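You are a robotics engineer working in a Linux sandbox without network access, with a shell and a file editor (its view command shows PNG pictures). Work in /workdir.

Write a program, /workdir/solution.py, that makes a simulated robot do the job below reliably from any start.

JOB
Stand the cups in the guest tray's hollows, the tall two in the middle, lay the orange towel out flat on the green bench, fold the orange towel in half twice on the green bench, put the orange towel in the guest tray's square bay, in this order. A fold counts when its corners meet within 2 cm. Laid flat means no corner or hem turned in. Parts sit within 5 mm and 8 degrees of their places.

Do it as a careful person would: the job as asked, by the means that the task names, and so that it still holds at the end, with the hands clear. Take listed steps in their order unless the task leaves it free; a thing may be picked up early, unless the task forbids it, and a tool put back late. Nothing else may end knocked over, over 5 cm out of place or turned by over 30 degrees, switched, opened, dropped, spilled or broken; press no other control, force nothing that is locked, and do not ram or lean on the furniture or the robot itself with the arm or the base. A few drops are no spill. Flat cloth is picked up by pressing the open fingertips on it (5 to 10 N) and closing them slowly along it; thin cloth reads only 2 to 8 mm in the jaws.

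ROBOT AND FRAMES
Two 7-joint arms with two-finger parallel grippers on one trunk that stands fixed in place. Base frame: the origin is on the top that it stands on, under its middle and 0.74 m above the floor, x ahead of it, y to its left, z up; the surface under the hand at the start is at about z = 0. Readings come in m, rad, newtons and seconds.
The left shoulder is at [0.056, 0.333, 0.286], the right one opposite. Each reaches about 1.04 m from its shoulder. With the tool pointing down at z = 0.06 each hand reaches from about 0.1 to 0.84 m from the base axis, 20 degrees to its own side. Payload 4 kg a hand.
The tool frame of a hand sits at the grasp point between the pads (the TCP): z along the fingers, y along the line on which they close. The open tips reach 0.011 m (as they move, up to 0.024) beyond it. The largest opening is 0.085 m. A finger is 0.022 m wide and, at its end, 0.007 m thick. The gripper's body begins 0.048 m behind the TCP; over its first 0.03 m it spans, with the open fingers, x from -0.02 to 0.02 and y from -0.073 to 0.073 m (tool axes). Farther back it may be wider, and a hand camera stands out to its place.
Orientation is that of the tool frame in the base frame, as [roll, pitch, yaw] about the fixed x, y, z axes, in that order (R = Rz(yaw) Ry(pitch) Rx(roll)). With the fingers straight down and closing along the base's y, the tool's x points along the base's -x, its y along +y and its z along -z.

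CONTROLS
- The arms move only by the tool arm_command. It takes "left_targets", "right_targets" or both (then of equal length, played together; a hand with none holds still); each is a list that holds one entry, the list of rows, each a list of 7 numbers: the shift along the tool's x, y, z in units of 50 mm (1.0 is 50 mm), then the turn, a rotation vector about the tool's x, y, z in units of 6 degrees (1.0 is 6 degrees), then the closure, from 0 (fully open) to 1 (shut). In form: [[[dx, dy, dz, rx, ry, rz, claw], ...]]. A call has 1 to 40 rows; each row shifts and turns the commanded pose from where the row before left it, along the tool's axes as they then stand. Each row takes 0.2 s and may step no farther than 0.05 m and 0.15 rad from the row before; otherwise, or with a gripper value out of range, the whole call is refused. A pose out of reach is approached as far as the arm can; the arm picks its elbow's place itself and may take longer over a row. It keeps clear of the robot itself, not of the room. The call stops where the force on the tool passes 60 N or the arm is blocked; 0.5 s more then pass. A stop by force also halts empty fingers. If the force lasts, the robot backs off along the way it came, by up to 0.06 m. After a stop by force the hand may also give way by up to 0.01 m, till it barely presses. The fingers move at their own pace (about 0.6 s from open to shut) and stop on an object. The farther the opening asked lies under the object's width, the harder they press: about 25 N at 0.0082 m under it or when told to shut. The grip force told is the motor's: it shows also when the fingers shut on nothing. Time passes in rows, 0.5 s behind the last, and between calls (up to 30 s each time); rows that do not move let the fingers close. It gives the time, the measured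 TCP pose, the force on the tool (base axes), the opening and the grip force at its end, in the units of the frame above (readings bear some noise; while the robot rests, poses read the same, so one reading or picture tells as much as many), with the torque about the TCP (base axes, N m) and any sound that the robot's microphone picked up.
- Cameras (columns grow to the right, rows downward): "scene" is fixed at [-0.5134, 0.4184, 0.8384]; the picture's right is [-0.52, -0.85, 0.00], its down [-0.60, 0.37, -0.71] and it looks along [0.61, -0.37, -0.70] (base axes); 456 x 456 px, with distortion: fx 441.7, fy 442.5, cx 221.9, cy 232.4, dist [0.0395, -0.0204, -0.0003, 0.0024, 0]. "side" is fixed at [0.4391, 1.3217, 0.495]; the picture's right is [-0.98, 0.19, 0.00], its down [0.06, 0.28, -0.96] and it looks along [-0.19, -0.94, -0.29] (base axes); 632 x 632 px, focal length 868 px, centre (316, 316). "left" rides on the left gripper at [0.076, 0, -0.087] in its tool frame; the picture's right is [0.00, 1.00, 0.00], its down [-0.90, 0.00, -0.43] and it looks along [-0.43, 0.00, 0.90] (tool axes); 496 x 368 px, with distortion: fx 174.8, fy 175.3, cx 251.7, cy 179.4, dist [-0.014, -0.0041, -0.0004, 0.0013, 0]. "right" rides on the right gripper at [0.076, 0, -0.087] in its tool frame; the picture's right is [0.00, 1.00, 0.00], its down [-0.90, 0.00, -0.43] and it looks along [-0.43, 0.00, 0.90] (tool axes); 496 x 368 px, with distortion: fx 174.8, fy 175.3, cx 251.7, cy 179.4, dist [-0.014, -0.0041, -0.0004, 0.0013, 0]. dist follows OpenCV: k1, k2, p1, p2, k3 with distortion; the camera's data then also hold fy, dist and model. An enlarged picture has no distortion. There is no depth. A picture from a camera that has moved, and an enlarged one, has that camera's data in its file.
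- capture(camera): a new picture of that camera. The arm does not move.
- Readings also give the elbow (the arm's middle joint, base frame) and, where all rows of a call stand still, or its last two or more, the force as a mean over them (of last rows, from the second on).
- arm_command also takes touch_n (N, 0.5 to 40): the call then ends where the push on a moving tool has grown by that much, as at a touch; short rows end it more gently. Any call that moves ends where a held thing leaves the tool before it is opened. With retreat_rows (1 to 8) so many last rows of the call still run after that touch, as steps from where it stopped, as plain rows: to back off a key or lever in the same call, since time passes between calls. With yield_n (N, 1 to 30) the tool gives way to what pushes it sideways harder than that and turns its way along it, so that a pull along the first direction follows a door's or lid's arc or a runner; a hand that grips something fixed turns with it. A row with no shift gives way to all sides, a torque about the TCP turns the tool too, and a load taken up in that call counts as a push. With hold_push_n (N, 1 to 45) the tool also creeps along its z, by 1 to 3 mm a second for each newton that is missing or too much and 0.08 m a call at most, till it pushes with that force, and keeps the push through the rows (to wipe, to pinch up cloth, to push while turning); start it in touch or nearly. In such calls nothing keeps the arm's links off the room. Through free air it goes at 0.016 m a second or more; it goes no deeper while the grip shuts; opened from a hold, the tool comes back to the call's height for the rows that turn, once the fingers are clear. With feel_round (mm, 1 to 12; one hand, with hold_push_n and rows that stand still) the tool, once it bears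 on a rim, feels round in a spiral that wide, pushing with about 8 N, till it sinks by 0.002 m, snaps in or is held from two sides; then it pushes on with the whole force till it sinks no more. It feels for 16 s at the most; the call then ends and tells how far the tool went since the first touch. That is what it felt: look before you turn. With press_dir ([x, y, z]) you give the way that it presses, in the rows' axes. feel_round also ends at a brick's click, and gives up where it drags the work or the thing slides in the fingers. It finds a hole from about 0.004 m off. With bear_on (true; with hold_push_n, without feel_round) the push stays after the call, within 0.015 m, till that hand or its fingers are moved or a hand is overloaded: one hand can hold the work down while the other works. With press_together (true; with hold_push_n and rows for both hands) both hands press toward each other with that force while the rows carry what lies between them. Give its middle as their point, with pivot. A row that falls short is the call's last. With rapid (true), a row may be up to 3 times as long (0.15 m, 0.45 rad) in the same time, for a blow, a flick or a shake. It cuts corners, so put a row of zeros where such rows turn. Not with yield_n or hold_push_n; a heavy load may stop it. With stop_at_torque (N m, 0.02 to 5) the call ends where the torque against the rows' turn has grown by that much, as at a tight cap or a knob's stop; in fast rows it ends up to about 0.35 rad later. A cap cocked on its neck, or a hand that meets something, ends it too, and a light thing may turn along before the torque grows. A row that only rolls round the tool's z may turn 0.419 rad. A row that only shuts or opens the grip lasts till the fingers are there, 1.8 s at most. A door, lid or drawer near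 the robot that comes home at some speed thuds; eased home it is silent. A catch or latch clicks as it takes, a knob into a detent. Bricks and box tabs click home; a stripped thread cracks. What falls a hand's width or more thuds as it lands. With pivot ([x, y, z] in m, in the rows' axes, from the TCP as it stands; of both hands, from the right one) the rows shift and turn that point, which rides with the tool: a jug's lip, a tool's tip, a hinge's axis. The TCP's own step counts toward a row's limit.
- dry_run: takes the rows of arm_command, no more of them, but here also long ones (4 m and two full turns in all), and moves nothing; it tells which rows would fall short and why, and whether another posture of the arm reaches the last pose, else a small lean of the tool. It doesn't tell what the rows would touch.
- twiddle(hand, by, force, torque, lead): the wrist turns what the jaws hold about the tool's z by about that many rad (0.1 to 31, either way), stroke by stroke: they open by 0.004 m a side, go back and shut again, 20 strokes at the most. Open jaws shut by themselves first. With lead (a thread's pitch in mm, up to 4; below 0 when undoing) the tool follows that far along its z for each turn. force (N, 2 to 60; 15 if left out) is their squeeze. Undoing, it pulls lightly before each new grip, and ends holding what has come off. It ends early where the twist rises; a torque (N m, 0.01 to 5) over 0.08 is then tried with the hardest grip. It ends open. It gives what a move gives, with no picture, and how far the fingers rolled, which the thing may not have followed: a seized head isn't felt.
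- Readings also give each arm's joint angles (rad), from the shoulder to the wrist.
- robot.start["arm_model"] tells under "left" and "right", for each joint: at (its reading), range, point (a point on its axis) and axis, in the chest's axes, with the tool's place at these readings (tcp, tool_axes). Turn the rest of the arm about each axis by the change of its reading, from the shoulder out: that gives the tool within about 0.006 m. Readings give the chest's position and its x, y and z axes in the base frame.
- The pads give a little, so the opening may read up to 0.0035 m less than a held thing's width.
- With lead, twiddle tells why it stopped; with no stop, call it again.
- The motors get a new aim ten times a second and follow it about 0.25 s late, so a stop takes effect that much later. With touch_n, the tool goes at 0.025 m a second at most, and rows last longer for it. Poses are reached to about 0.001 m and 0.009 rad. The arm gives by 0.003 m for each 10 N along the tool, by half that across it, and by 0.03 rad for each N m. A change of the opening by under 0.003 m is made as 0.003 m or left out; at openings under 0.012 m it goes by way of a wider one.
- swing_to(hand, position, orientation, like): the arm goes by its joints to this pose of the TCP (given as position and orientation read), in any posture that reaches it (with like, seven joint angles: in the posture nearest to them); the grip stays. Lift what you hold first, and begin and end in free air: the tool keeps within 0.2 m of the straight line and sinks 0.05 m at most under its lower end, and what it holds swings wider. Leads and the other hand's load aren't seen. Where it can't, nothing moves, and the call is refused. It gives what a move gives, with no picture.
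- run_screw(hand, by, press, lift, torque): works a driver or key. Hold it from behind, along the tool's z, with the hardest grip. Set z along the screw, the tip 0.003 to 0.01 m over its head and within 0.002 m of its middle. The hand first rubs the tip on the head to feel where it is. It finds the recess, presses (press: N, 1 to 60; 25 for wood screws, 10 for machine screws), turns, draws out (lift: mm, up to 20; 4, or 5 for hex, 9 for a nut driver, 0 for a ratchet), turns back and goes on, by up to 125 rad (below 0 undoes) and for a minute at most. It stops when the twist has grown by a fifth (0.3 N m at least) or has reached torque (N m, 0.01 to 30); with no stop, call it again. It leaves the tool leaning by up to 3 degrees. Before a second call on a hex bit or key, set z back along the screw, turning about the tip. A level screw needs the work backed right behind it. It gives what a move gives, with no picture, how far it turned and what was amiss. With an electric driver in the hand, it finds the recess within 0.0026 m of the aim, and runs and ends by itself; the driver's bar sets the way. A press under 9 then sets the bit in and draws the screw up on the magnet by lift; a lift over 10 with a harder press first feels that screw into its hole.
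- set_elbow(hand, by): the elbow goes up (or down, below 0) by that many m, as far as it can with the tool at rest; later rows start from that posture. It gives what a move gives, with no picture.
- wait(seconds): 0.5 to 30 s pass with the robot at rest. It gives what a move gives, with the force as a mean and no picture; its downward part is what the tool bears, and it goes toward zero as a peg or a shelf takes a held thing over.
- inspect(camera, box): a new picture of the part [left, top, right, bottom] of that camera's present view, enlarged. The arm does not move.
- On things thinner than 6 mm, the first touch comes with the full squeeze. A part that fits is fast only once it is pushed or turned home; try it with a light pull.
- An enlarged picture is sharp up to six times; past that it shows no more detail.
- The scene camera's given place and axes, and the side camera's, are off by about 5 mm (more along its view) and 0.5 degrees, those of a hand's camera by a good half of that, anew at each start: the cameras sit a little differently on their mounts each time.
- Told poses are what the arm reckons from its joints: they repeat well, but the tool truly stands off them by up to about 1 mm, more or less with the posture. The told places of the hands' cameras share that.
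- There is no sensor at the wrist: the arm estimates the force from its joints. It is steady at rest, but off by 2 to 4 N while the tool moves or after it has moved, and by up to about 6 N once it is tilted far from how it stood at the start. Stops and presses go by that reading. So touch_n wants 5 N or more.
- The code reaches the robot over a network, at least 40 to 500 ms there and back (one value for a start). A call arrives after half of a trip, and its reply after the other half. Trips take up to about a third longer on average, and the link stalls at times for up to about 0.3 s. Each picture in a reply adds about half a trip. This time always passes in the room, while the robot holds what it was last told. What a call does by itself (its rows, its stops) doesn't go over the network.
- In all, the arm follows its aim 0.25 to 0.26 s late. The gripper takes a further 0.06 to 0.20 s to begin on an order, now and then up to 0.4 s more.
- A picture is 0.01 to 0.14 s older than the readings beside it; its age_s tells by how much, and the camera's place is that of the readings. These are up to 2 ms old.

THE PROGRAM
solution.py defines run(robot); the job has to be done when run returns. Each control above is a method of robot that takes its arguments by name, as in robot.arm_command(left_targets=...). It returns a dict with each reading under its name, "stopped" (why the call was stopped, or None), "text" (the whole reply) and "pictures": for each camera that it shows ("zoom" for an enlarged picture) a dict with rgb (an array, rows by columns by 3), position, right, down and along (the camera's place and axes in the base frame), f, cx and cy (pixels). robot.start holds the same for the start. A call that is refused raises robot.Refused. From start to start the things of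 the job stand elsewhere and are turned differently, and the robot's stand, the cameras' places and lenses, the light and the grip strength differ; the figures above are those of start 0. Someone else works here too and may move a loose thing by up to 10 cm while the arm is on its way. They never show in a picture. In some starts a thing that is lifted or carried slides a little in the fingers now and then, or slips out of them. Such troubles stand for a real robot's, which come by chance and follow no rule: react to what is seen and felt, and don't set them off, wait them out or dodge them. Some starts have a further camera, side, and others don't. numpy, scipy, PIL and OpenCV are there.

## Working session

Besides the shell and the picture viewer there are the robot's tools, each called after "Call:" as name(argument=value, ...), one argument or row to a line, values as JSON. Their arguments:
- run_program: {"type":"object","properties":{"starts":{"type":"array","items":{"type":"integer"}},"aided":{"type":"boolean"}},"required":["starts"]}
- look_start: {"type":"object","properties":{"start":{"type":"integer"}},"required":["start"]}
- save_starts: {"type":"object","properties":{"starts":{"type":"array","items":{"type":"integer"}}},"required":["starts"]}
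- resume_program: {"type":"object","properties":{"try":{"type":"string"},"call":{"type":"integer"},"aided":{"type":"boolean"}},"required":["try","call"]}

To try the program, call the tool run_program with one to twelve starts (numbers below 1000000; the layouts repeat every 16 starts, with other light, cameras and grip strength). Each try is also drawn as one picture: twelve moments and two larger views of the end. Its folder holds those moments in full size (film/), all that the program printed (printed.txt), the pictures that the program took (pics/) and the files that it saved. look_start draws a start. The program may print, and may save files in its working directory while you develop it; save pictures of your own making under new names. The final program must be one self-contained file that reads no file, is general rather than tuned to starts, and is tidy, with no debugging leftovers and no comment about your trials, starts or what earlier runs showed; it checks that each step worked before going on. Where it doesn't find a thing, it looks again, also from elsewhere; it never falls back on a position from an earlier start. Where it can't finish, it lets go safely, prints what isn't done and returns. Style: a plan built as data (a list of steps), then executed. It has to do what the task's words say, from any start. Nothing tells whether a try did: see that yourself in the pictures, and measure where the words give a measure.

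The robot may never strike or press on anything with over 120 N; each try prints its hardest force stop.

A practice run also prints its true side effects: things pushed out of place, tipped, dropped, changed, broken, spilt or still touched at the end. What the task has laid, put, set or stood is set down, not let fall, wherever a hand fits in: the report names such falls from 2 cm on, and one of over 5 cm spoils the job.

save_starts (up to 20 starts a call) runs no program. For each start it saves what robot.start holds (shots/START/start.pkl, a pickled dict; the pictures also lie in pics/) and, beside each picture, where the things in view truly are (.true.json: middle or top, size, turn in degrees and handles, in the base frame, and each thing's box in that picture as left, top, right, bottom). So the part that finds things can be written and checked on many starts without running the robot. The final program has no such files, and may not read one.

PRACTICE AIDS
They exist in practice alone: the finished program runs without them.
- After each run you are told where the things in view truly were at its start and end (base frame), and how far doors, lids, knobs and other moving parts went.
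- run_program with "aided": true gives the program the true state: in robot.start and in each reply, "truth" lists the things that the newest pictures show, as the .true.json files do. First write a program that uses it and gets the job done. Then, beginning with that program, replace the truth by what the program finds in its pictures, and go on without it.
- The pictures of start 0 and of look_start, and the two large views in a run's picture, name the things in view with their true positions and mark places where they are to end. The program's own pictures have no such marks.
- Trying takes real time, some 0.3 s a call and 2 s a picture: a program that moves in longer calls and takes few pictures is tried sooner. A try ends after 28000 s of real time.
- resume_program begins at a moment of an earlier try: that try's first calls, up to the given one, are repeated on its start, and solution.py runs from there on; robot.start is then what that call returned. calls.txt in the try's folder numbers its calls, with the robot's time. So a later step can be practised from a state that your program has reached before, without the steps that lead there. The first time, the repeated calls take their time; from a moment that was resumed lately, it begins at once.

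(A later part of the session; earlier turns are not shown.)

Call:
run_program(
  starts=[0,1,2,3,4,5,6,7,8,10,11,12],
  aided=true,
)

```text
start 0: the program ran to its end; ended at 305 s after 99 calls; force stops 0; side effects: none; picture: runs/040_start0/film.png
truly, at the start (base frame, m): low tasting cup middle [0.213, 0.237, 0.014], turned -147.0 degrees; tall aroma cup middle [0.025, 0.18, 0.025], turned -79.0 degrees; tall aroma cup middle [0.1, 0.132, 0.025], turned 3.0 degrees; low tasting cup middle [0.183, 0.085, 0.014], turned -44.0 degrees; orange towel middle [0.408, -0.195, 0.019], its own corners [[0.423, -0.109, 0.002], [0.378, -0.175, 0.001], [0.329, -0.248, 0.001], [0.531, -0.185, 0.01]], 24% lying open; green bench top [0.345, -0.195, 0.0], turned -90.0 degrees; guest tray's square bay top [0.452, 0.23, 0.006], turned -90.0 degrees; guest tray middle [0.42, 0.23, 0.009], turned -90.0 degrees; red tape gun middle [0.254, 0.552, 0.029], turned 5.0 degrees
truly, at the end (base frame, m): low tasting cup middle [0.213, 0.237, 0.014], turned -147.0 degrees; tall aroma cup middle [0.025, 0.18, 0.025], turned -79.0 degrees; tall aroma cup middle [0.1, 0.132, 0.025], turned 3.0 degrees; low tasting cup middle [0.183, 0.085, 0.014], turned -44.0 degrees; orange towel middle [0.455, 0.234, 0.013], its own corners [[0.366, 0.185, 0.01], [0.363, 0.225, 0.012], [0.423, 0.143, 0.012], [0.423, 0.145, 0.007]], 30% lying open; green bench top [0.345, -0.195, 0.0], turned -90.0 degrees; guest tray's square bay top [0.452, 0.23, 0.006], turned -90.0 degrees; folded teal t-shirt middle [0.33, -0.61, 0.031], turned -89.0 degrees; folded teal t-shirt middle [0.34, -0.606, 0.01], turned -91.0 degrees; guest tray middle [0.42, 0.23, 0.009], turned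 -90.0 degrees; teal t-shirt middle [0.629, -0.624, 0.032], its own corners (two of the hem, then the upper outer ends) [[0.611, -0.685, 0.007], [0.605, -0.625, 0.006], [0.609, -0.542, 0.006], [0.662, -0.693, 0.006]], the middle of its top edge [0.649, -0.57, 0.011], 22% lying open; bamboo basket middle [0.62, -0.63, 0.03], turned -90.0 degrees

start 1: the program ran to its end; ended at 255 s after 74 calls; force stops 0; side effects: none; picture: runs/040_start1/film.png
truly, at the start (base frame, m): low tasting cup middle [0.133, 0.248, 0.014], turned -149.0 degrees; tall aroma cup middle [0.181, -0.034, 0.025], turned 55.0 degrees; tall aroma cup middle [0.242, 0.065, 0.025], turned -85.0 degrees; low tasting cup middle [0.092, 0.129, 0.014], turned 173.0 degrees; orange towel middle [0.336, -0.192, 0.019], its own corners [[0.345, -0.106, 0.002], [0.309, -0.172, 0.001], [0.254, -0.239, 0.002], [0.456, -0.179, 0.016]], 23% lying open; green bench top [0.345, -0.195, 0.0], turned -90.0 degrees; guest tray's square bay top [0.452, 0.23, 0.006], turned -90.0 degrees; guest tray middle [0.42, 0.23, 0.009], turned -90.0 degrees; red tape gun middle [0.254, 0.552, 0.029], turned 5.0 degrees
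truly, at the end (base frame, m): low tasting cup middle [0.133, 0.248, 0.014], turned -149.0 degrees; tall aroma cup middle [0.181, -0.034, 0.025], turned 55.0 degrees; tall aroma cup middle [0.242, 0.066, 0.025], turned -83.0 degrees; low tasting cup middle [0.092, 0.129, 0.014], turned 173.0 degrees; orange towel middle [0.485, -0.078, 0.003], its own corners [[0.395, 0.091, 0.001], [0.348, -0.161, 0.001], [0.59, -0.24, 0.003], [0.535, -0.003, 0.006]], 84% lying open; green bench top [0.345, -0.195, 0.0], turned -90.0 degrees; guest tray's square bay top [0.452, 0.23, 0.006], turned -90.0 degrees; folded teal t-shirt middle [0.33, -0.61, 0.031], turned -89.0 degrees; folded teal t-shirt middle [0.34, -0.606, 0.01], turned -91.0 degrees; teal t-shirt middle [0.629, -0.624, 0.032], its own corners (two of the hem, then the upper outer ends) [[0.611, -0.685, 0.007], [0.605, -0.625, 0.006], [0.609, -0.542, 0.006], [0.662, -0.693, 0.006]], the middle of its top edge [0.649, -0.57, 0.011], 22% lying open; bamboo basket middle [0.62, -0.63, 0.03], turned -90.0 degrees
truly, parts that move: brown carton right top flap turns from 90 (shut) to 0 (open) degrees: -0 at the start, -0 to -0 on the way, -0 at the end; brown carton back top flap turns from 90 (shut) to 0 (open) degrees: 0 at the start, 0 to 0 on the way, 0 at the end; brown carton right wall turns from 90 (shut) to 0 (open) degrees: 2 at the start, 2 to 2 on the way, 2 at the end; brown carton back wall turns from 90 (shut) to 0 (open) degrees: 178 at the start, 178 to 178 on the way, 178 at the end

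start 2: the program ran to its end; ended at 266 s after 89 calls; force stops 0; side effects: none; picture: runs/040_start2/film.png
truly, at the start (base frame, m): low tasting cup middle [0.198, 0.125, 0.014], turned -149.0 degrees; tall aroma cup middle [0.091, 0.174, 0.025], turned 32.0 degrees; tall aroma cup middle [0.287, 0.072, 0.025], turned 93.0 degrees; low tasting cup middle [0.204, 0.282, 0.014], turned 76.0 degrees; orange towel middle [0.385, -0.156, 0.018], its own corners [[0.338, -0.055, 0.001], [0.353, -0.145, 0.001], [0.357, -0.294, 0.002], [0.469, -0.095, 0.021]], 23% lying open; green bench top [0.345, -0.195, 0.0], turned -90.0 degrees; guest tray's square bay top [0.452, 0.23, 0.006], turned -90.0 degrees; guest tray middle [0.42, 0.23, 0.009], turned -90.0 degrees; red tape gun middle [0.254, 0.552, 0.029], turned 5.0 degrees
truly, at the end (base frame, m): low tasting cup middle [0.198, 0.125, 0.014], turned -149.0 degrees; tall aroma cup middle [0.091, 0.174, 0.025], turned 32.0 degrees; tall aroma cup middle [0.291, 0.081, 0.025], turned 81.0 degrees; low tasting cup middle [0.204, 0.282, 0.014], turned 76.0 degrees; orange towel middle [0.455, 0.213, 0.011], its own corners [[0.511, 0.139, 0.01], [0.519, 0.144, 0.012], [0.541, 0.177, 0.012], [0.519, 0.15, 0.007]], 28% lying open; green bench top [0.345, -0.195, 0.0], turned -90.0 degrees; guest tray's square bay top [0.452, 0.23, 0.006], turned -90.0 degrees; folded teal t-shirt middle [0.33, -0.61, 0.031], turned -89.0 degrees; folded teal t-shirt middle [0.34, -0.606, 0.01], turned -91.0 degrees; guest tray middle [0.42, 0.23, 0.009], turned -90.0 degrees; teal t-shirt middle [0.629, -0.624, 0.032], its own corners (two of the hem, then the upper outer ends) [[0.611, -0.685, 0.007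], [0.605, -0.625, 0.006], [0.609, -0.542, 0.006], [0.662, -0.693, 0.006]], the middle of its top edge [0.649, -0.57, 0.011], 22% lying open; bamboo basket middle [0.62, -0.63, 0.03], turned -90.0 degrees

start 3: the program ran to its end; ended at 331 s after 117 calls; force stops 0; side effects: none; picture: runs/040_start3/film.png
truly, at the start (base frame, m): low tasting cup middle [0.157, 0.306, 0.014], turned 104.0 degrees; tall aroma cup middle [0.23, 0.166, 0.025], turned 24.0 degrees; tall aroma cup middle [0.235, 0.059, 0.025], turned -28.0 degrees; low tasting cup middle [0.072, 0.091, 0.014], turned -93.0 degrees; orange towel middle [0.428, -0.257, 0.017], its own corners [[0.43, -0.169, 0.003], [0.402, -0.239, 0.001], [0.343, -0.33, 0.004], [0.536, -0.221, 0.013]], 25% lying open; green bench top [0.345, -0.195, 0.0], turned -90.0 degrees; guest tray's square bay top [0.452, 0.23, 0.006], turned -90.0 degrees; guest tray middle [0.42, 0.23, 0.009], turned -90.0 degrees; red tape gun middle [0.253, 0.552, 0.029], turned 5.0 degrees; leaflet middle [0.603, 0.775, 0.133], turned -90.0 degrees
truly, at the end (base frame, m): low tasting cup middle [0.157, 0.306, 0.014], turned 104.0 degrees; tall aroma cup middle [0.23, 0.166, 0.025], turned 24.0 degrees; tall aroma cup middle [0.235, 0.062, 0.025], turned -19.0 degrees; low tasting cup middle [0.072, 0.091, 0.014], turned -93.0 degrees; orange towel middle [0.451, 0.182, 0.011], its own corners [[0.483, 0.108, 0.007], [0.511, 0.116, 0.011], [0.514, 0.121, 0.011], [0.506, 0.135, 0.01]], 27% lying open; green bench top [0.345, -0.195, 0.0], turned -90.0 degrees; guest tray's square bay top [0.452, 0.217, 0.006], turned -90.0 degrees; folded teal t-shirt middle [0.33, -0.61, 0.031], turned -89.0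 degrees; folded teal t-shirt middle [0.34, -0.606, 0.01], turned -91.0 degrees; guest tray middle [0.42, 0.217, 0.009], turned -90.0 degrees; teal t-shirt middle [0.629, -0.624, 0.032], its own corners (two of the hem, then the upper outer ends) [[0.611, -0.685, 0.007], [0.606, -0.625, 0.006], [0.609, -0.542, 0.006], [0.662, -0.693, 0.006]], the middle of its top edge [0.649, -0.57, 0.011], 22% lying open; bamboo basket middle [0.62, -0.63, 0.03], turned -90.0 degrees

start 4: the program ran to its end; ended at 294 s after 111 calls; force stops 0; side effects: none; picture: runs/040_start4/film.png
truly, at the start (base frame, m): low tasting cup middle [0.155, 0.342, 0.014], turned 88.0 degrees; tall aroma cup middle [0.181, 0.006, 0.025], turned 109.0 degrees; tall aroma cup middle [0.198, 0.269, 0.025], turned -162.0 degrees; low tasting cup middle [0.084, 0.056, 0.014], turned 172.0 degrees; orange towel middle [0.407, -0.25, 0.018], its own corners [[0.402, -0.143, 0.001], [0.374, -0.229, 0.001], [0.336, -0.345, 0.019], [0.503, -0.209, 0.019]], 24% lying open; green bench top [0.345, -0.195, 0.0], turned -90.0 degrees; guest tray's square bay top [0.452, 0.23, 0.006], turned -90.0 degrees; guest tray middle [0.42, 0.23, 0.009], turned -90.0 degrees; red tape gun middle [0.253, 0.552, 0.029], turned 5.0 degrees
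truly, at the end (base frame, m): low tasting cup middle [0.155, 0.342, 0.014], turned 88.0 degrees; tall aroma cup middle [0.181, 0.006, 0.025], turned 109.0 degrees; tall aroma cup middle [0.198, 0.269, 0.025], turned -162.0 degrees; low tasting cup middle [0.084, 0.056, 0.014], turned 172.0 degrees; orange towel middle [0.446, 0.225, 0.012], its own corners [[0.508, 0.149, 0.009], [0.478, 0.154, 0.013], [0.518, 0.179, 0.011], [0.507, 0.143, 0.007]], 28% lying open; green bench top [0.345, -0.195, 0.0], turned -90.0 degrees; guest tray's square bay top [0.452, 0.23, 0.006], turned -90.0 degrees; folded teal t-shirt middle [0.33, -0.61, 0.031], turned -89.0 degrees; folded teal t-shirt middle [0.34, -0.606, 0.01], turned -91.0 degrees; guest tray middle [0.42, 0.23, 0.009], turned -90.0 degrees; teal t-shirt middle [0.629, -0.624, 0.032], its own corners (two of the hem, then the upper outer ends) [[0.611, -0.685, 0.007], [0.606, -0.625, 0.006], [0.609, -0.542, 0.006], [0.662, -0.693, 0.006]], the middle of its top edge [0.649, -0.57, 0.011], 22% lying open; bamboo basket middle [0.62, -0.63, 0.03], turned -90.0 degrees

start 5: the program ran to its end; ended at 267 s after 91 calls; force stops 0; side effects: none; picture: runs/040_start5/film.png
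truly, at the start (base frame, m): low tasting cup middle [0.167, 0.231, 0.014], turned -67.0 degrees; tall aroma cup middle [0.241, 0.295, 0.025], turned -156.0 degrees; tall aroma cup middle [0.087, 0.063, 0.025], turned 104.0 degrees; low tasting cup middle [0.18, 0.015, 0.014], turned -177.0 degrees; orange towel middle [0.436, -0.2, 0.017], its own corners [[0.408, -0.12, 0.002], [0.406, -0.193, 0.001], [0.377, -0.263, 0.002], [0.547, -0.145, 0.017]], 24% lying open; green bench top [0.345, -0.195, 0.0], turned -90.0 degrees; guest tray's square bay top [0.452, 0.23, 0.006], turned -90.0 degrees; guest tray middle [0.42, 0.23, 0.009], turned -90.0 degrees; red tape gun middle [0.253, 0.552, 0.029], turned 5.0 degrees
truly, at the end (base frame, m): low tasting cup middle [0.167, 0.231, 0.014], turned -67.0 degrees; tall aroma cup middle [0.241, 0.295, 0.025], turned -156.0 degrees; tall aroma cup middle [0.087, 0.063, 0.025], turned 104.0 degrees; low tasting cup middle [0.18, 0.015, 0.014], turned -177.0 degrees; orange towel middle [0.447, 0.187, 0.01], its own corners [[0.486, 0.105, 0.008], [0.516, 0.127, 0.011], [0.52, 0.137, 0.015], [0.498, 0.113, 0.007]], 30% lying open; green bench top [0.345, -0.195, 0.0], turned -90.0 degrees; guest tray's square bay top [0.452, 0.214, 0.006], turned -90.0 degrees; folded teal t-shirt middle [0.33, -0.61, 0.031], turned -89.0 degrees; folded teal t-shirt middle [0.34, -0.606, 0.01], turned -91.0 degrees; guest tray middle [0.42, 0.214, 0.009], turned -90.0 degrees; teal t-shirt middle [0.629, -0.624, 0.032], its own corners (two of the hem, then the upper outer ends) [[0.611, -0.685, 0.007], [0.606, -0.625, 0.006], [0.609, -0.542, 0.006], [0.662, -0.693, 0.006]], the middle of its top edge [0.649, -0.57, 0.011], 22% lying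 open; bamboo basket middle [0.62, -0.63, 0.03], turned -90.0 degrees

start 6: the program ran to its end; ended at 269 s after 103 calls; force stops 0; side effects: none; picture: runs/040_start6/film.png
truly, at the start (base frame, m): low tasting cup middle [0.107, -0.014, 0.014], turned 161.0 degrees; tall aroma cup middle [0.186, 0.227, 0.025], turned 178.0 degrees; tall aroma cup middle [0.198, 0.129, 0.025], turned 159.0 degrees; low tasting cup middle [0.073, 0.232, 0.014], turned -43.0 degrees; orange towel middle [0.369, -0.172, 0.018], its own corners [[0.337, -0.09, 0.007], [0.342, -0.167, 0.001], [0.315, -0.268, 0.002], [0.453, -0.103, 0.011]], 24% lying open; green bench top [0.295, -0.195, 0.0], turned -90.0 degrees; guest tray's square bay top [0.402, 0.23, 0.006], turned -90.0 degrees; guest tray middle [0.37, 0.23, 0.009], turned -90.0 degrees
truly, at the end (base frame, m): low tasting cup middle [0.107, -0.014, 0.014], turned 161.0 degrees; tall aroma cup middle [0.186, 0.227, 0.025], turned 178.0 degrees; tall aroma cup middle [0.198, 0.129, 0.025], turned 159.0 degrees; low tasting cup middle [0.073, 0.232, 0.014], turned -43.0 degrees; orange towel middle [0.401, 0.212, 0.012], its own corners [[0.321, 0.162, 0.007], [0.335, 0.161, 0.018], [0.347, 0.138, 0.01], [0.344, 0.141, 0.007]], 27% lying open; green bench top [0.295, -0.195, 0.0], turned -90.0 degrees; guest tray's square bay top [0.402, 0.23, 0.006], turned -90.0 degrees; folded teal t-shirt middle [0.28, -0.61, 0.031], turned -89.0 degrees; folded teal t-shirt middle [0.29, -0.606, 0.01], turned -91.0 degrees; teal t-shirt middle [0.579, -0.624, 0.032], its own corners (two of the hem, then the upper outer ends) [[0.561, -0.685, 0.007], [0.555, -0.625, 0.006], [0.559, -0.542, 0.006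], [0.612, -0.693, 0.006]], the middle of its top edge [0.599, -0.57, 0.011], 22% lying open; bamboo basket middle [0.57, -0.63, 0.03], turned -90.0 degrees; guest tray middle [0.37, 0.23, 0.009], turned -90.0 degrees

start 7: the program ran to its end; ended at 212 s after 82 calls; force stops 0; side effects: none; picture: runs/040_start7/film.png
truly, at the start (base frame, m): low tasting cup middle [0.118, 0.148, 0.014], turned 64.0 degrees; tall aroma cup middle [0.139, 0.065, 0.025], turned -74.0 degrees; tall aroma cup middle [0.193, 0.358, 0.025], turned 88.0 degrees; low tasting cup middle [0.233, 0.195, 0.014], turned 130.0 degrees; orange towel middle [0.408, -0.29, 0.015], its own corners [[0.433, -0.204, 0.003], [0.386, -0.268, 0.001], [0.307, -0.343, 0.002], [0.514, -0.266, 0.001]], 25% lying open; green bench top [0.345, -0.195, 0.0], turned -90.0 degrees; guest tray's square bay top [0.452, 0.23, 0.006], turned -90.0 degrees; guest tray middle [0.42, 0.23, 0.009], turned -90.0 degrees; red tape gun middle [0.253, 0.552, 0.029], turned 5.0 degrees
truly, at the end (base frame, m): low tasting cup middle [0.118, 0.148, 0.014], turned 64.0 degrees; tall aroma cup middle [0.139, 0.065, 0.025], turned -74.0 degrees; tall aroma cup middle [0.193, 0.358, 0.025], turned 88.0 degrees; low tasting cup middle [0.233, 0.195, 0.014], turned 130.0 degrees; orange towel middle [0.445, 0.209, 0.011], its own corners [[0.508, 0.126, 0.009], [0.48, 0.138, 0.014], [0.504, 0.155, 0.014], [0.511, 0.14, 0.007]], 28% lying open; green bench top [0.345, -0.195, 0.0], turned -90.0 degrees; guest tray's square bay top [0.452, 0.228, 0.006], turned -90.0 degrees; folded teal t-shirt middle [0.33, -0.61, 0.031], turned -89.0 degrees; folded teal t-shirt middle [0.34, -0.606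, 0.01], turned -91.0 degrees; guest tray middle [0.42, 0.229, 0.009], turned -90.0 degrees; teal t-shirt middle [0.629, -0.624, 0.032], its own corners (two of the hem, then the upper outer ends) [[0.611, -0.685, 0.007], [0.606, -0.625, 0.006], [0.609, -0.542, 0.006], [0.662, -0.693, 0.006]], the middle of its top edge [0.649, -0.57, 0.011], 22% lying open; bamboo basket middle [0.62, -0.63, 0.03], turned -90.0 degrees

start 8: the program ran to its end; ended at 222 s after 79 calls; force stops 0; side effects: none; picture: runs/040_start8/film.png
truly, at the start (base frame, m): low tasting cup middle [0.143, 0.087, 0.014], turned -16.0 degrees; tall aroma cup middle [0.12, 0.219, 0.025], turned -80.0 degrees; tall aroma cup middle [0.179, -0.005, 0.025], turned 155.0 degrees; low tasting cup middle [0.161, 0.307, 0.014], turned 129.0 degrees; orange towel middle [0.356, -0.185, 0.018], its own corners [[0.305, -0.062, 0.001], [0.328, -0.16, 0.001], [0.296, -0.224, 0.001], [0.478, -0.173, 0.006]], 25% lying open; green bench top [0.345, -0.195, 0.0], turned -90.0 degrees; guest tray's square bay top [0.452, 0.23, 0.006], turned -90.0 degrees; guest tray middle [0.42, 0.23, 0.009], turned -90.0 degrees; red tape gun middle [0.254, 0.552, 0.029], turned 5.0 degrees
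truly, at the end (base frame, m): low tasting cup middle [0.143, 0.087, 0.014], turned -16.0 degrees; tall aroma cup middle [0.12, 0.219, 0.025], turned -80.0 degrees; tall aroma cup middle [0.179, -0.005, 0.025], turned 155.0 degrees; low tasting cup middle [0.161, 0.307, 0.014], turned 129.0 degrees; orange towel middle [0.452, 0.219, 0.01], its own corners [[0.512, 0.141, 0.01], [0.5, 0.145, 0.012], [0.503, 0.156, 0.016], [0.512, 0.142, 0.007]], 27% lying open; green bench top [0.345, -0.195, 0.0], turned -90.0 degrees; guest tray's square bay top [0.452, 0.23, 0.006], turned -90.0 degrees; folded teal t-shirt middle [0.33, -0.61, 0.031], turned -89.0 degrees; folded teal t-shirt middle [0.34, -0.606, 0.01], turned -91.0 degrees; guest tray middle [0.42, 0.23, 0.009], turned -90.0 degrees; teal t-shirt middle [0.629, -0.624, 0.032], its own corners (two of the hem, then the upper outer ends) [[0.611, -0.685, 0.007], [0.605, -0.625, 0.006], [0.609, -0.542, 0.006], [0.662, -0.693, 0.006]], the middle of its top edge [0.649, -0.57, 0.011], 22% lying open; bamboo basket middle [0.62, -0.63, 0.03], turned -90.0 degrees

start 10: the program ran to its end; ended at 240 s after 89 calls; force stops 0; side effects: none; picture: runs/040_start10/film.png
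truly, at the start (base frame, m): low tasting cup middle [0.24, 0.305, 0.014], turned 94.0 degrees; tall aroma cup middle [0.233, 0.245, 0.025], turned -179.0 degrees; tall aroma cup middle [0.215, 0.121, 0.025], turned -152.0 degrees; low tasting cup middle [0.048, 0.151, 0.014], turned 37.0 degrees; orange towel middle [0.375, -0.149, 0.015], its own corners [[0.401, -0.065, 0.002], [0.353, -0.127, 0.001], [0.272, -0.215, 0.001], [0.48, -0.139, 0.002]], 24% lying open; green bench top [0.345, -0.195, 0.0], turned -90.0 degrees; guest tray's square bay top [0.452, 0.23, 0.006], turned -90.0 degrees; guest tray middle [0.42, 0.23, 0.009], turned -90.0 degrees
truly, at the end (base frame, m): low tasting cup middle [0.24, 0.305, 0.014], turned 94.0 degrees; tall aroma cup middle [0.233, 0.245, 0.025], turned -179.0 degrees; tall aroma cup middle [0.215, 0.121, 0.025], turned -152.0 degrees; low tasting cup middle [0.048, 0.151, 0.014], turned 37.0 degrees; orange towel middle [0.456, 0.193, 0.011], its own corners [[0.51, 0.111, 0.007], [0.518, 0.133, 0.014], [0.52, 0.134, 0.019], [0.519, 0.123, 0.008]], 27% lying open; green bench top [0.345, -0.195, 0.0], turned -90.0 degrees; guest tray's square bay top [0.452, 0.22, 0.006], turned -90.0 degrees; folded teal t-shirt middle [0.33, -0.61, 0.031], turned -89.0 degrees; folded teal t-shirt middle [0.34, -0.606, 0.01], turned -91.0 degrees; guest tray middle [0.42, 0.22, 0.009], turned -90.0 degrees; teal t-shirt middle [0.629, -0.624, 0.032], its own corners (two of the hem, then the upper outer ends) [[0.611, -0.685, 0.007], [0.605, -0.625, 0.006], [0.609, -0.542, 0.006], [0.662, -0.693, 0.006]], the middle of its top edge [0.649, -0.57, 0.011], 22% lying open; bamboo basket middle [0.62, -0.63, 0.03], turned -90.0 degrees

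start 11: the program ran to its end; ended at 251 s after 82 calls; force stops 0; side effects: none; picture: runs/040_start11/film.png
truly, at the start (base frame, m): low tasting cup middle [0.223, 0.268, 0.014], turned 44.0 degrees; tall aroma cup middle [0.183, 0.14, 0.025], turned 34.0 degrees; tall aroma cup middle [0.124, 0.246, 0.025], turned -144.0 degrees; low tasting cup middle [0.176, 0.352, 0.014], turned 161.0 degrees; orange towel middle [0.395, -0.206, 0.016], its own corners [[0.389, -0.121, 0.002], [0.363, -0.194, 0.001], [0.32, -0.302, 0.004], [0.495, -0.159, 0.002]], 25% lying open; green bench top [0.345, -0.145, 0.0], turned -90.0 degrees; guest tray's square bay top [0.452, 0.28, 0.006], turned -90.0 degrees; guest tray middle [0.42, 0.28, 0.009], turned -90.0 degrees; red tape gun middle [0.254, 0.602, 0.029], turned 5.0 degrees
truly, at the end (base frame, m): low tasting cup middle [0.223, 0.268, 0.014], turned 44.0 degrees; tall aroma cup middle [0.183, 0.14, 0.025], turned 34.0 degrees; tall aroma cup middle [0.124, 0.246, 0.025], turned -144.0 degrees; low tasting cup middle [0.176, 0.352, 0.014], turned 161.0 degrees; orange towel middle [0.461, 0.265, 0.01], its own corners [[0.525, 0.198, 0.01], [0.524, 0.2, 0.014], [0.537, 0.219, 0.02], [0.528, 0.199, 0.007]], 26% lying open; green bench top [0.345, -0.145, 0.0], turned -90.0 degrees; guest tray's square bay top [0.452, 0.28, 0.006], turned -90.0 degrees; folded teal t-shirt middle [0.33, -0.56, 0.031], turned -89.0 degrees; folded teal t-shirt middle [0.34, -0.556, 0.01], turned -91.0 degrees; teal t-shirt middle [0.629, -0.574, 0.032], its own corners (two of the hem, then the upper outer ends) [[0.611, -0.635, 0.007], [0.605, -0.575, 0.006], [0.609, -0.492, 0.006], [0.662, -0.643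, 0.006]], the middle of its top edge [0.649, -0.52, 0.011], 22% lying open; bamboo basket middle [0.62, -0.58, 0.03], turned -90.0 degrees; guest tray middle [0.42, 0.28, 0.009], turned -90.0 degrees

start 12: the program ran to its end; ended at 266 s after 75 calls; force stops 0; side effects: none; picture: runs/040_start12/film.png
truly, at the start (base frame, m): low tasting cup middle [0.135, 0.227, 0.014], turned -33.0 degrees; tall aroma cup middle [0.118, 0.045, 0.025], turned -142.0 degrees; tall aroma cup middle [0.281, 0.069, 0.025], turned -12.0 degrees; low tasting cup middle [0.179, 0.119, 0.014], turned -95.0 degrees; orange towel middle [0.443, -0.153, 0.02], its own corners [[0.441, -0.059, 0.002], [0.41, -0.131, 0.001], [0.374, -0.216, 0.001], [0.563, -0.137, 0.011]], 23% lying open; green bench top [0.345, -0.195, 0.0], turned -90.0 degrees; guest tray's square bay top [0.452, 0.23, 0.006], turned -90.0 degrees; guest tray middle [0.42, 0.23, 0.009], turned -90.0 degrees; red tape gun middle [0.254, 0.552, 0.029], turned 5.0 degrees
truly, at the end (base frame, m): low tasting cup middle [0.135, 0.227, 0.014], turned -33.0 degrees; tall aroma cup middle [0.118, 0.045, 0.025], turned -142.0 degrees; tall aroma cup middle [0.281, 0.069, 0.025], turned -12.0 degrees; low tasting cup middle [0.179, 0.119, 0.014], turned -95.0 degrees; orange towel middle [0.429, -0.083, 0.009], its own corners [[0.444, -0.05, 0.004], [0.265, -0.087, 0.001], [0.448, -0.078, 0.001], [0.61, -0.08, 0.003]], 63% lying open; green bench top [0.345, -0.195, 0.0], turned -90.0 degrees; guest tray's square bay top [0.452, 0.23, 0.006], turned -90.0 degrees; folded teal t-shirt middle [0.33, -0.61, 0.031], turned -89.0 degrees; folded teal t-shirt middle [0.34, -0.606, 0.01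], turned -91.0 degrees; teal t-shirt middle [0.629, -0.624, 0.032], its own corners (two of the hem, then the upper outer ends) [[0.611, -0.685, 0.007], [0.605, -0.625, 0.006], [0.609, -0.542, 0.006], [0.662, -0.693, 0.006]], the middle of its top edge [0.649, -0.57, 0.011], 22% lying open; bamboo basket middle [0.62, -0.63, 0.03], turned -90.0 degrees
truly, parts that move: brown carton right top flap turns from 90 (shut) to 0 (open) degrees: -0 at the start, -0 to -0 on the way, -0 at the end; brown carton back top flap turns from 90 (shut) to 0 (open) degrees: 0 at the start, 0 to 0 on the way, 0 at the end; brown carton right wall turns from 90 (shut) to 0 (open) degrees: 2 at the start, 2 to 2 on the way, 2 at the end; brown carton back wall turns from 90 (shut) to 0 (open) degrees: 178 at the start, 178 to 178 on the way, 178 at the end
lay the towel flat: an arm did not get to its pose
```

```bash
cd /workdir; python3 dev/rs.py 5 380 040; grep -h TOUCH runs/040_start{0,2,3,4}/log.txt
```

```text
040_start0 H3.1/0.0 H2.3/4.7 H2.3/2.3 H2.3/2.3 H2.0/2.3 1=44(z15) VAR 0 0 H10.1/5.1 2=106(z31) [29,-14,0 9,78,0 -40,66,5] half=106(z31) jogged=110(z31) 2=108(z31) [30,-15,0 12,78,0 -37,69,5] H4.3 pinched=107(z37) lifted=104(z83) H4.3 laid=95(z51) bay=101(z37) [40,-57,3 80,-60,5 -2,-1,6] BAY [0, 1] [3, 4] -3 halfB=101(z37) joggedB=102(z38) bay=102(z37) [40,-57,3 80,-60,5 -2,0,5] BAY [0, 1] [3, 4] -2
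040_start1 H2.2/2.2 H3.3/4.8 H1.9/2.2 H6.3/4.8 H2.2/1.5 H0.0/2.2
040_start2 H2.8/0.0 H8.4/2.8 H2.8/2.4 H2.0/2.0 1=14(z15) VAR 0 1 H3.6/8.4 2=36(z23) [31,-7,0 -2,7,5 8,17,9] half=33(z23) jogged=33(z24) 2=30(z23) [-28,6,1 -26,13,5 -17,23,10] H3.2 pinched=31(z41) lifted=50(z73) H2.8 laid=50(z47) bay=49(z28) [-11,-8,3 -6,0,6 28,22,6] BAY [6, -19] [4, -17] 7 halfB=47(z29) joggedB=48(z29) bay=48(z29) [-11,-8,3 -6,0,5 27,22,5] BAY [6, -18] [3, -17] 7
040_start3 H3.2/2.0 H2.4/2.4 H2.4/2.4 H2.4/5.6 H2.0/2.4 H2.0/2.0 1=12(z14) VAR 1 1 H3.6/4.4 2=45(z23) [11,17,8 12,18,10 40,17,10] ironed=50(z19) half=31(z28) jogged=27(z31) 2=36(z22) [32,16,6 0,14,11 3,16,12] H9.6 pinched=43(z31) lifted=48(z65) H9.2 laid=38(z33) bay=40(z26) [35,17,9 18,21,10 23,24,11] BAY [-2, -27] [-2, -26] -9 ironedB=34(z27) halfB=37(z23) joggedB=37(z23) bay=36(z25) [27,23,3 8,28,4 13,31,4] BAY [-2, -48] [-1, -48] -8
040_start4 H3.2/2.4 H2.4/2.4 H2.9/2.4 H2.9/1.9 H2.4/2.4 H2.4/1.9 1=28(z15) VAR 0 0 H5.3/4.3 2=35(z24) [15,3,0 -4,-26,1 6,3,3] half=32(z24) jogged=32(z24) 2=34(z24) [-15,-31,1 -10,-4,2 -6,0,4] H3.2 pinched=35(z33) lifted=36(z79) H3.2 laid=34(z46) bay=48(z37) [6,1,2 37,11,4 12,-30,6] BAY [-7, -9] [-6, -6] -6 halfB=48(z37) joggedB=48(z37) bay=47(z37) [6,1,2 36,11,4 11,-29,6] BAY [-6, -9] [-6, -5] -6
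040_start5 H4.0/0.0 H3.6/2.3 H2.3/2.3 H2.3/2.3 1=17(z16) VAR 1 0 H4.0/8.4 2=50(z32) [2,43,0 37,9,0 2,45,1] ironed=51(z32) half=48(z26) jogged=53(z23) 2=48(z23) [35,9,0 14,41,2 16,45,6] H9.7 pinched=50(z42) lifted=49(z76) H9.2 laid=52(z46) bay=55(z26) [-15,-14,2 16,17,3 26,21,11] BAY [-3, -24] [-5, -18] -8 ironedB=49(z25) halfB=48(z24) joggedB=47(z24) bay=47(z25) [-8,-12,1 14,18,4 24,22,8] BAY [-4, -49] [-5, -43] -7
040_start6 H4.4/2.4 H2.4/1.5 H2.4/2.0 H2.4/2.4 H2.4/2.0 1=8(z17) VAR 0 1 H2.4/4.1 2=48(z28) [-23,24,0 -38,30,2 -19,14,7] half=35(z29) jogged=36(z30) 2=43(z29) [21,-25,1 -11,4,1 6,-11,12] H3.6 pinched=46(z31) lifted=40(z68) H3.2 laid=34(z39) bay=34(z39) [-20,23,0 -22,26,4 0,15,10] BAY [-6, -18] [-1, -20] -3 halfB=34(z36) joggedB=33(z37) bay=36(z37) [-21,23,0 -24,26,3 -1,14,11] BAY [-6, -16] [-1, -18] -2
040_start7 H4.4/2.0 H2.4/2.4 H2.4/2.4 1=9(z16) VAR 1 1 H4.0/3.6 2=65(z30) [61,-18,0 14,-4,6 -2,-31,7] ironed=67(z29) half=64(z31) jogged=63(z31) 2=65(z29) [59,-21,0 13,-3,13 -3,-27,19] H4.0 pinched=62(z38) lifted=63(z69) H3.2 laid=32(z38) bay=33(z27) [-13,-4,2 -3,-32,8 16,-8,8] BAY [-6, -17] [-7, -10] -5 ironedB=33(z27) halfB=33(z27) joggedB=33(z27) bay=32(z27) [-14,-3,2 -2,-31,7 15,-7,7] BAY [-7, -30] [-7, -21] -5
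040_start8 H3.1/2.3 H2.3/2.3 H2.3/2.3 1=5(z15) VAR 0 0 H3.9/4.3 2=19(z20) [-19,-1,1 -12,1,2 -17,-3,4] half=11(z14) jogged=10(z14) 2=11(z14) [-7,1,3 -10,-2,4 -8,-3,6] H3.5 pinched=12(z39) lifted=14(z83) H3.5 laid=16(z55) bay=19(z30) [0,-1,4 3,-14,5 14,-10,9] BAY [-4, -14] [0, -12] -5 halfB=20(z30) joggedB=20(z30) bay=19(z30) [-1,0,3 3,-12,5 14,-9,9] BAY [-4, -14] [0, -11] -5
040_start10 H3.5/2.5 H2.5/2.5 H2.5/2.5 H2.5/2.5 1=9(z17) VAR 0 1 H4.7/4.0 2=20(z24) [18,9,0 7,8,1 3,11,2] half=15(z32) jogged=16(z35) 2=21(z24) [18,10,0 9,7,3 7,9,6] H9.5 pinched=21(z30) lifted=22(z67) H8.8 laid=29(z34) bay=29(z28) [13,9,2 23,8,8 24,10,13] BAY [2, -26] [4, -25] -3 halfB=28(z28) joggedB=27(z28) bay=28(z28) [12,9,1 22,8,7 23,10,12] BAY [2, -39] [4, -37] -4
040_start11 H3.6/2.3 H2.3/2.3 H2.3/2.3 1=13(z15) VAR 1 1 H4.4/4.0 2=34(z29) [28,10,0 -4,-1,1 5,10,9] ironed=34(z28) half=23(z28) jogged=24(z28) 2=28(z29) [23,11,0 -1,-2,4 7,10,11] H8.5 pinched=28(z43) lifted=23(z75) H4.0 laid=29(z53) bay=29(z26) [0,-3,3 3,-4,6 24,7,15] BAY [10, -14] [8, -13] 4 ironedB=26(z25) halfB=26(z25) joggedB=26(z25) bay=26(z24) [-1,-3,3 1,-4,7 20,9,13] BAY [10, -16] [9, -15] 4
040_start12 H3.3/0.0 H2.9/1.5 H2.4/7.3 TROUBLE lay the towel flat an arm did not get to its pose H3.5/2.4 H1.5/2.4 H2.0
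TOUCH 0.0 0.0006 [-1.6, 0.8, 3.5] [0.02, -0.29, 0.0]
TOUCH 0.0015 [-1.0, 0.0, 3.0]
TOUCH 0.0061 0.0006 [-0.5, 0.2, 6.0] [0.04, -0.06, -0.01]
TOUCH -0.0001 -0.0004 [-1.1, 1.2, 4.2] [0.06, -0.02, 0.0]
TOUCH 0.0017 [-1.0, 1.4, 3.9]
TOUCH 0.0085 0.0006 [-1.6, 1.7, 9.6] [0.07, 0.21, 0.06]
TOUCH -0.0006 -0.0006 [1.5, -2.8, 3.7] [0.47, 0.03, 0.38]
TOUCH 0.0014 [0.6, -1.1, 4.2]
TOUCH 0.0093 0.0016 [-1.9, 0.7, 11.8] [0.26, 0.24, 0.05]
TOUCH -0.0002 -0.0004 [-3.1, -0.2, 3.0] [0.25, -0.17, 0.08]
TOUCH 0.0021 [-1.2, 0.7, 3.0]
TOUCH 0.0059 -0.0066 [-1.7, -0.7, 6.7] [0.05, -0.3, 0.12]
```

View /workdir/tmp/m.png

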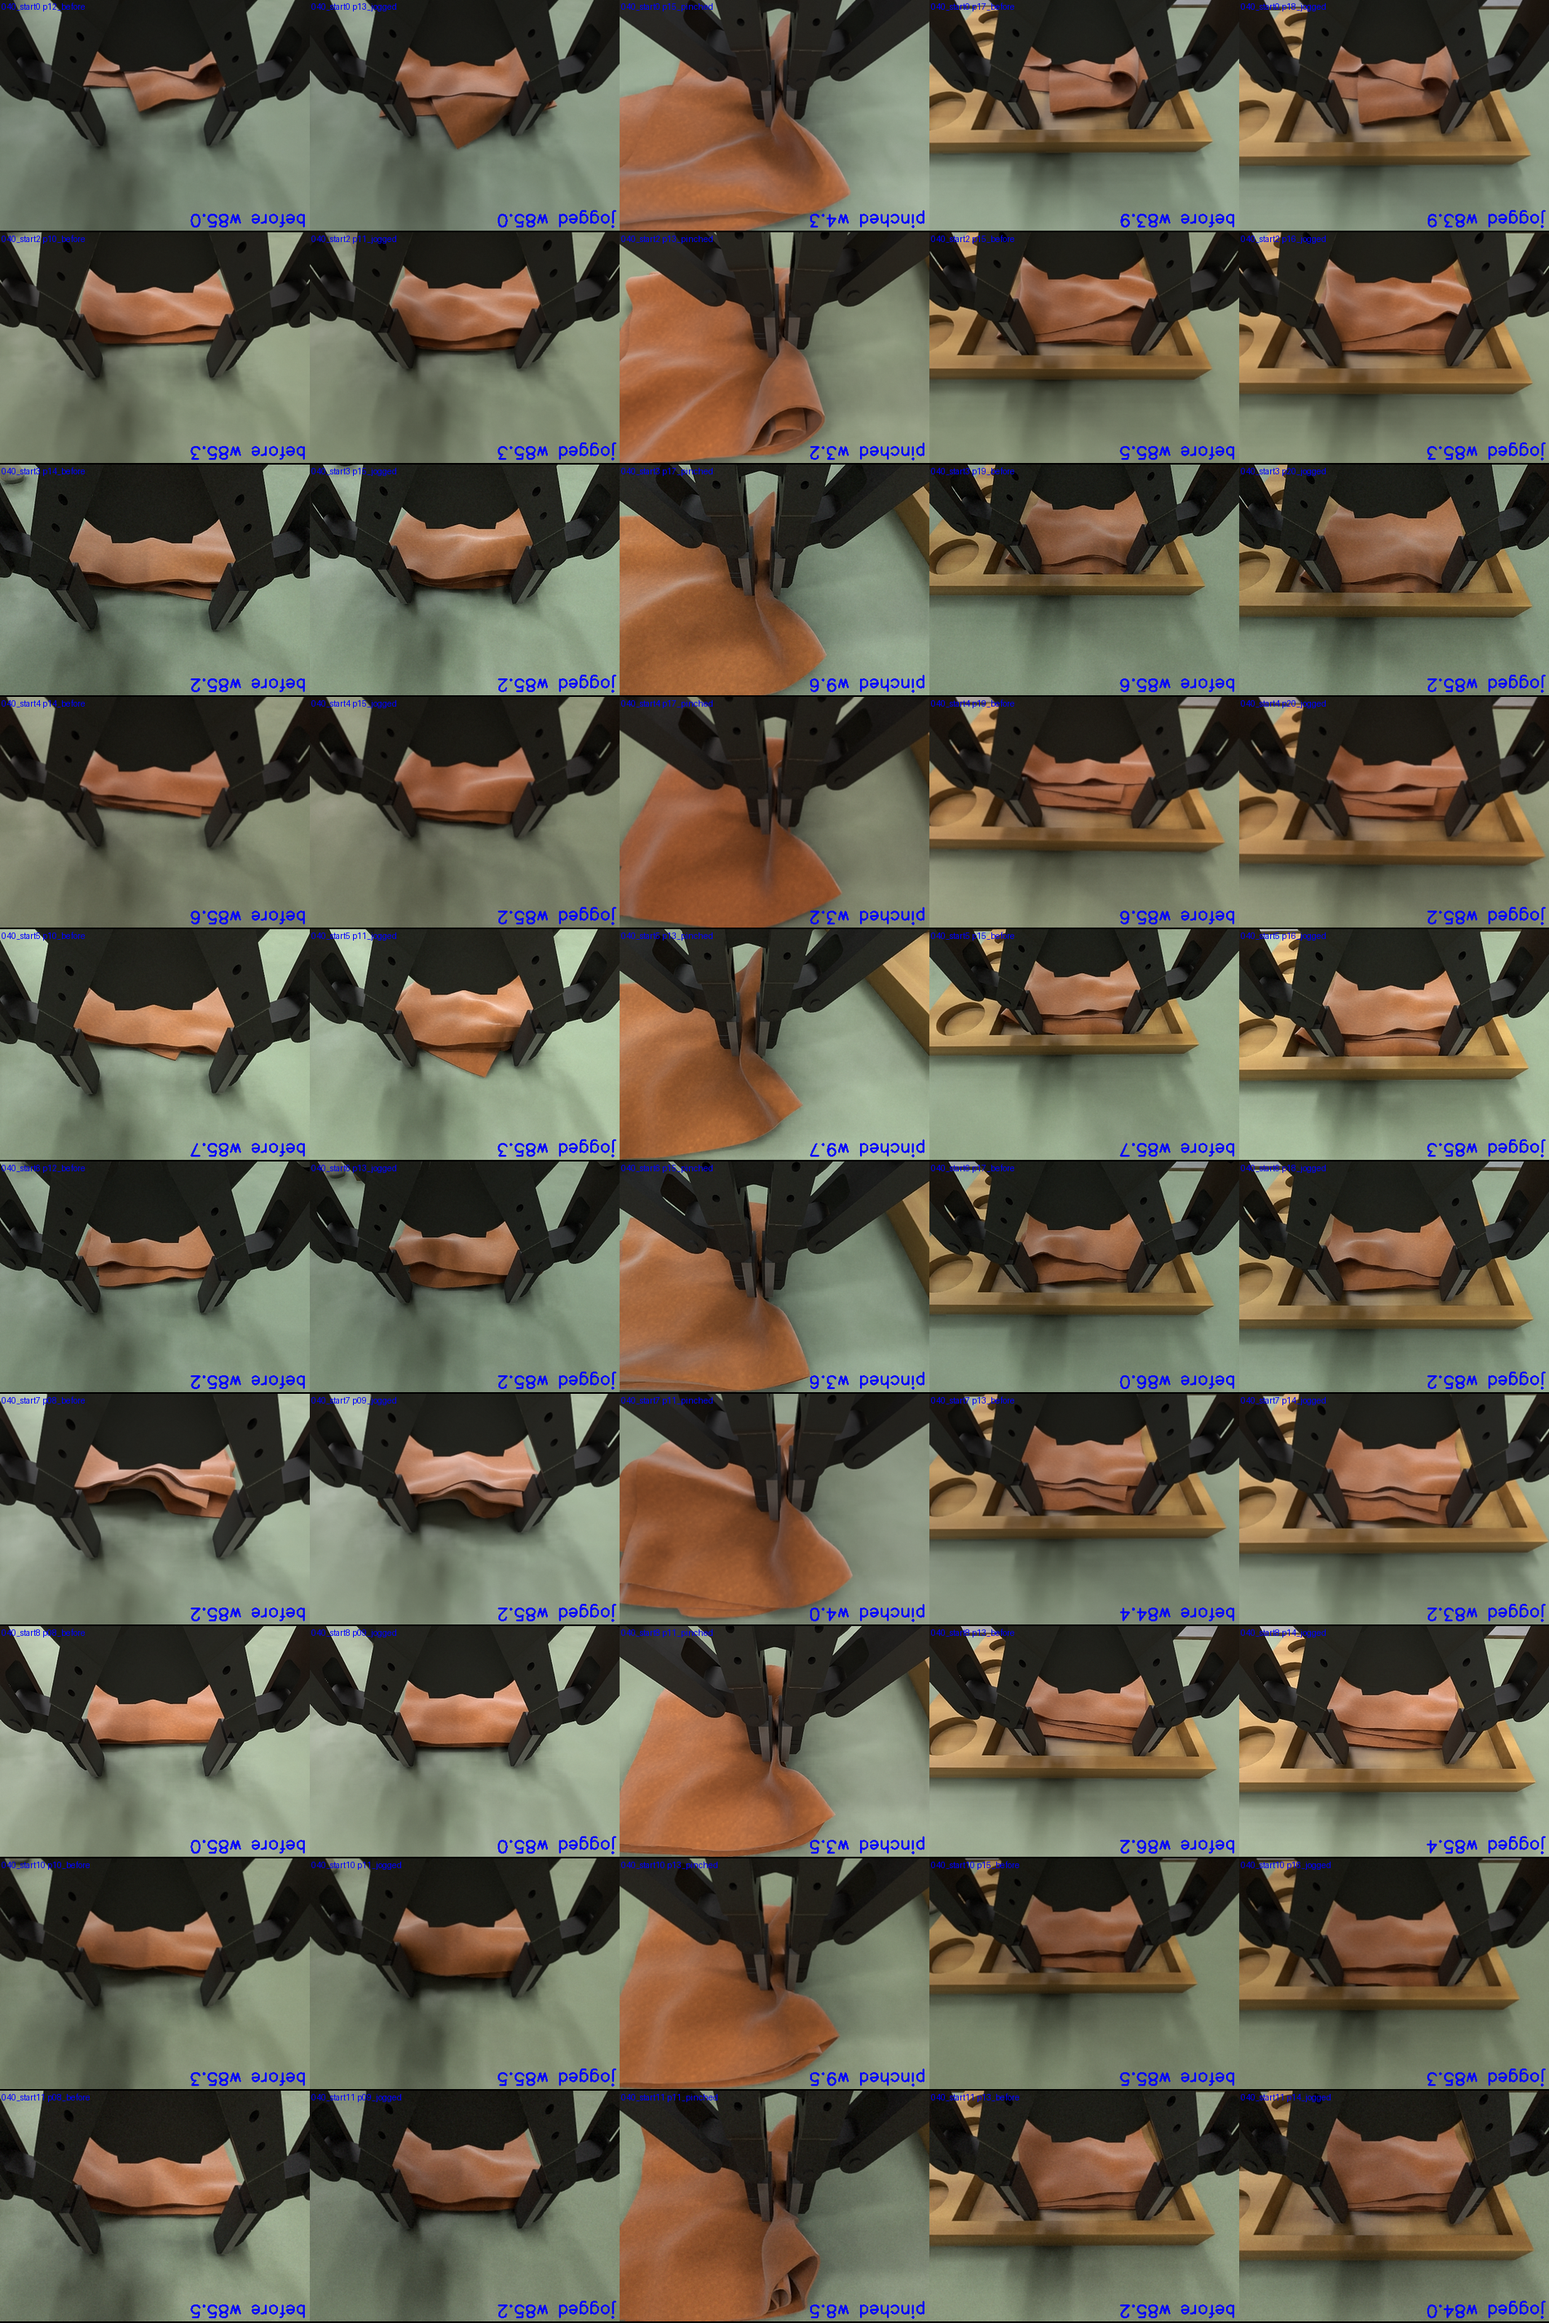

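```bash
cd /workdir; for r in 027 028 029 030; do python3 dev/rs.py 0 1 $r 2>&1 | sed -E 's/^([0-9]+_start[0-9]+).* 1=/\1 1=/' | cut -c1-330; done; ls runs | grep -E '^02[6-9]' | head -50 | tr '\n' ' '
```

```text
027_start19 1=5(z13) 0.42=8(z20) 0.56=11(z23) 0.7=11(z24) 0.84=11(z24) 1.0=8(z24) up=6(z45)
028_start0 VAR 0 H3.5/0.0 H2.7/0.4 H2.3/2.3 H2.3/2.3 H2.3/2.3 H2.3/2.3 H2.3/2.7
028_start1 VAR 1 H2.2 H4.8/3.7 H4.1/2.2 H0.0/2.2 H0.0/2.2 H0.0/2.2 H2.2/2.2
028_start2 VAR 2 H2.8/1.5 H2.0/2.4 H2.0/2.4
028_start3 VAR 0 H3.2/2.0 H2.0/2.8 H2.4/2.0
028_start4 VAR 1 H2.9/2.4 H2.4/2.4 H2.4/2.4 H2.4/1.9
028_start5 VAR 2 H2.3 H2.7/3.6 H2.3/2.3 H0.0/2.3 H2.3/2.1 H2.1/3.2
028_start7 VAR 1 H4.0/2.0 H2.4/2.4 H2.4/2.4
028_start8 VAR 2 H2.3/1.6 H2.3/2.3 H2.3/2.3
028_start10 VAR 1 H4.0/2.0 H2.5/2.5 H2.5/2.5
028_start12 VAR 0 H5.3/2.4 H2.4/0.0 H3.3/2.0 H2.9/2.4 H2.4/2.4 H2.4/2.0 H2.0/2.4
028_start13 VAR 1 H4.1/2.2 H2.2/2.2 H2.2/2.2
028_start14 VAR 2 H2.4/1.5 H2.7/2.4 H2.4/2.1
029_start0 H3.5/0.0 H2.3/3.5 H2.3/2.3 H2.0 H2.0 H2.3/2.3
029_start1 1=9(z28)
029_start4 1=10(z18)
029_start5 1=83(z41)
029_start6 1=56(z29)
029_start7 1=22(z27)
029_start8 1=3(z12)
029_start11 1=9(z36)
029_start12 1=7(z17)
029_start13 1=35(z27)
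029_start14 1=8(z12)
029_start15 1=15(z37)
030_start0 1=9(z14) H4.3 up=10(z97) laid=86(z40) free=23(z23) 2=11(z19) [7,-3,1 2,-3,9 4,-1,10] VAR bite 0.036 H7.4 2=19(z26) [7,-3,2 6,-1,10 15,1,12] VAR bite 0.046 H8.6 2=26(z29) [5,-2,1 7,0,11 22,2,13] VAR bite 0.03 H5.5 pinched=28(z72) laid=30(z50) bay=30(z30) [3,-1,1 29,0,8 15,2,13] BAY [7, 13] [1, 15] 6
030_start1 1=15(z16)
030_start2 1=10(z14) H2.8 up=29(z98) laid=70(z44) free=21(z32) 2=21(z33) [-2,6,4 6,1,7 14,-6,11] VAR bite 0.046 H8.0 2=24(z35) [-2,6,4 5,1,7 17,-7,9] VAR bite 0.03 H3.2 pinched=36(z69) laid=38(z48) bay=39(z39) [0,6,4 20,5,6 38,3,9] BAY [-3, 0] [-2, 6] -1
030_start3 1=15(z17)
030_start4 1=15(z14) H3.2 up=14(z95) laid=89(z40) free=30(z42) 2=15(z22) [2,5,6 -6,0,9 -3,-5,14] VAR bite 0.03 H8.9 2=16(z21) [2,6,6 -5,0,10 10,5,11] VAR bite 0.056 H4.3 pinched=17(z75) laid=22(z54) bay=22(z31) [6,5,8 19,2,10 1,-2,11] BAY [3, -14] [7, -12] 4
030_start5 1=25(z16)
030_start6 1=16(z19)
030_start7 1=29(z22)
030_start8 1=8(z12) H3.1 up=36(z108) laid=83(z53) free=70(z30) 2=24(z17) [1,4,1 -21,-6,3 -9,1,8] VAR bite 0.046 H10.5 2=28(z24) [2,4,1 -19,-5,7 7,4,9] VAR bite 0.03 H9.0 2=32(z24) [4,3,1 15,7,9 -15,-5,9] VAR bite 0.056 H3.1 pinched=45(z70) laid=52(z46) bay=52(z31) [3,3,2 36,16,8 -8,-11,11] BAY [-5, -13] [-2, -11] -1
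030_start9 H2.6/1.7 H2.0/6.3 H2.3/1.3 H2.3/2.3 H2.0/2.3 H2.3/2.3 H2.3/2.3
030_start10 1=12(z14) H3.2 up=12(z93) laid=84(z40) free=19(z26) 2=14(z19) [-3,1,6 -3,-3,11 -2,-4,13] VAR bite 0.03 H3.2 pinched=17(z62) laid=21(z40) bay=20(z28) [-2,1,6 16,4,11 0,-3,13] BAY [3, 2] [5, -1] 3
030_start11 1=12(z15) H2.9 up=28(z99) laid=80(z44) free=75(z35) 2=49(z33) [5,-10,2 1,-13,7 37,3,32] VAR bite 0.03 H3.2 pinched=50(z60) laid=47(z39) bay=48(z36) [5,-11,2 4,-13,4 38,0,29] BAY [8, 2] [6, 3] 5
026_start19 027_start19 028_start0 028_start1 028_start10 028_start12 028_start13 028_start14 028_start2 028_start3 028_start4 028_start5 028_start7 028_start8 029_start0 029_start1 029_start11 029_start12 029_start13 029_start14 029_start15 029_start4 029_start5 029_start6 029_start7 029_start8 
```

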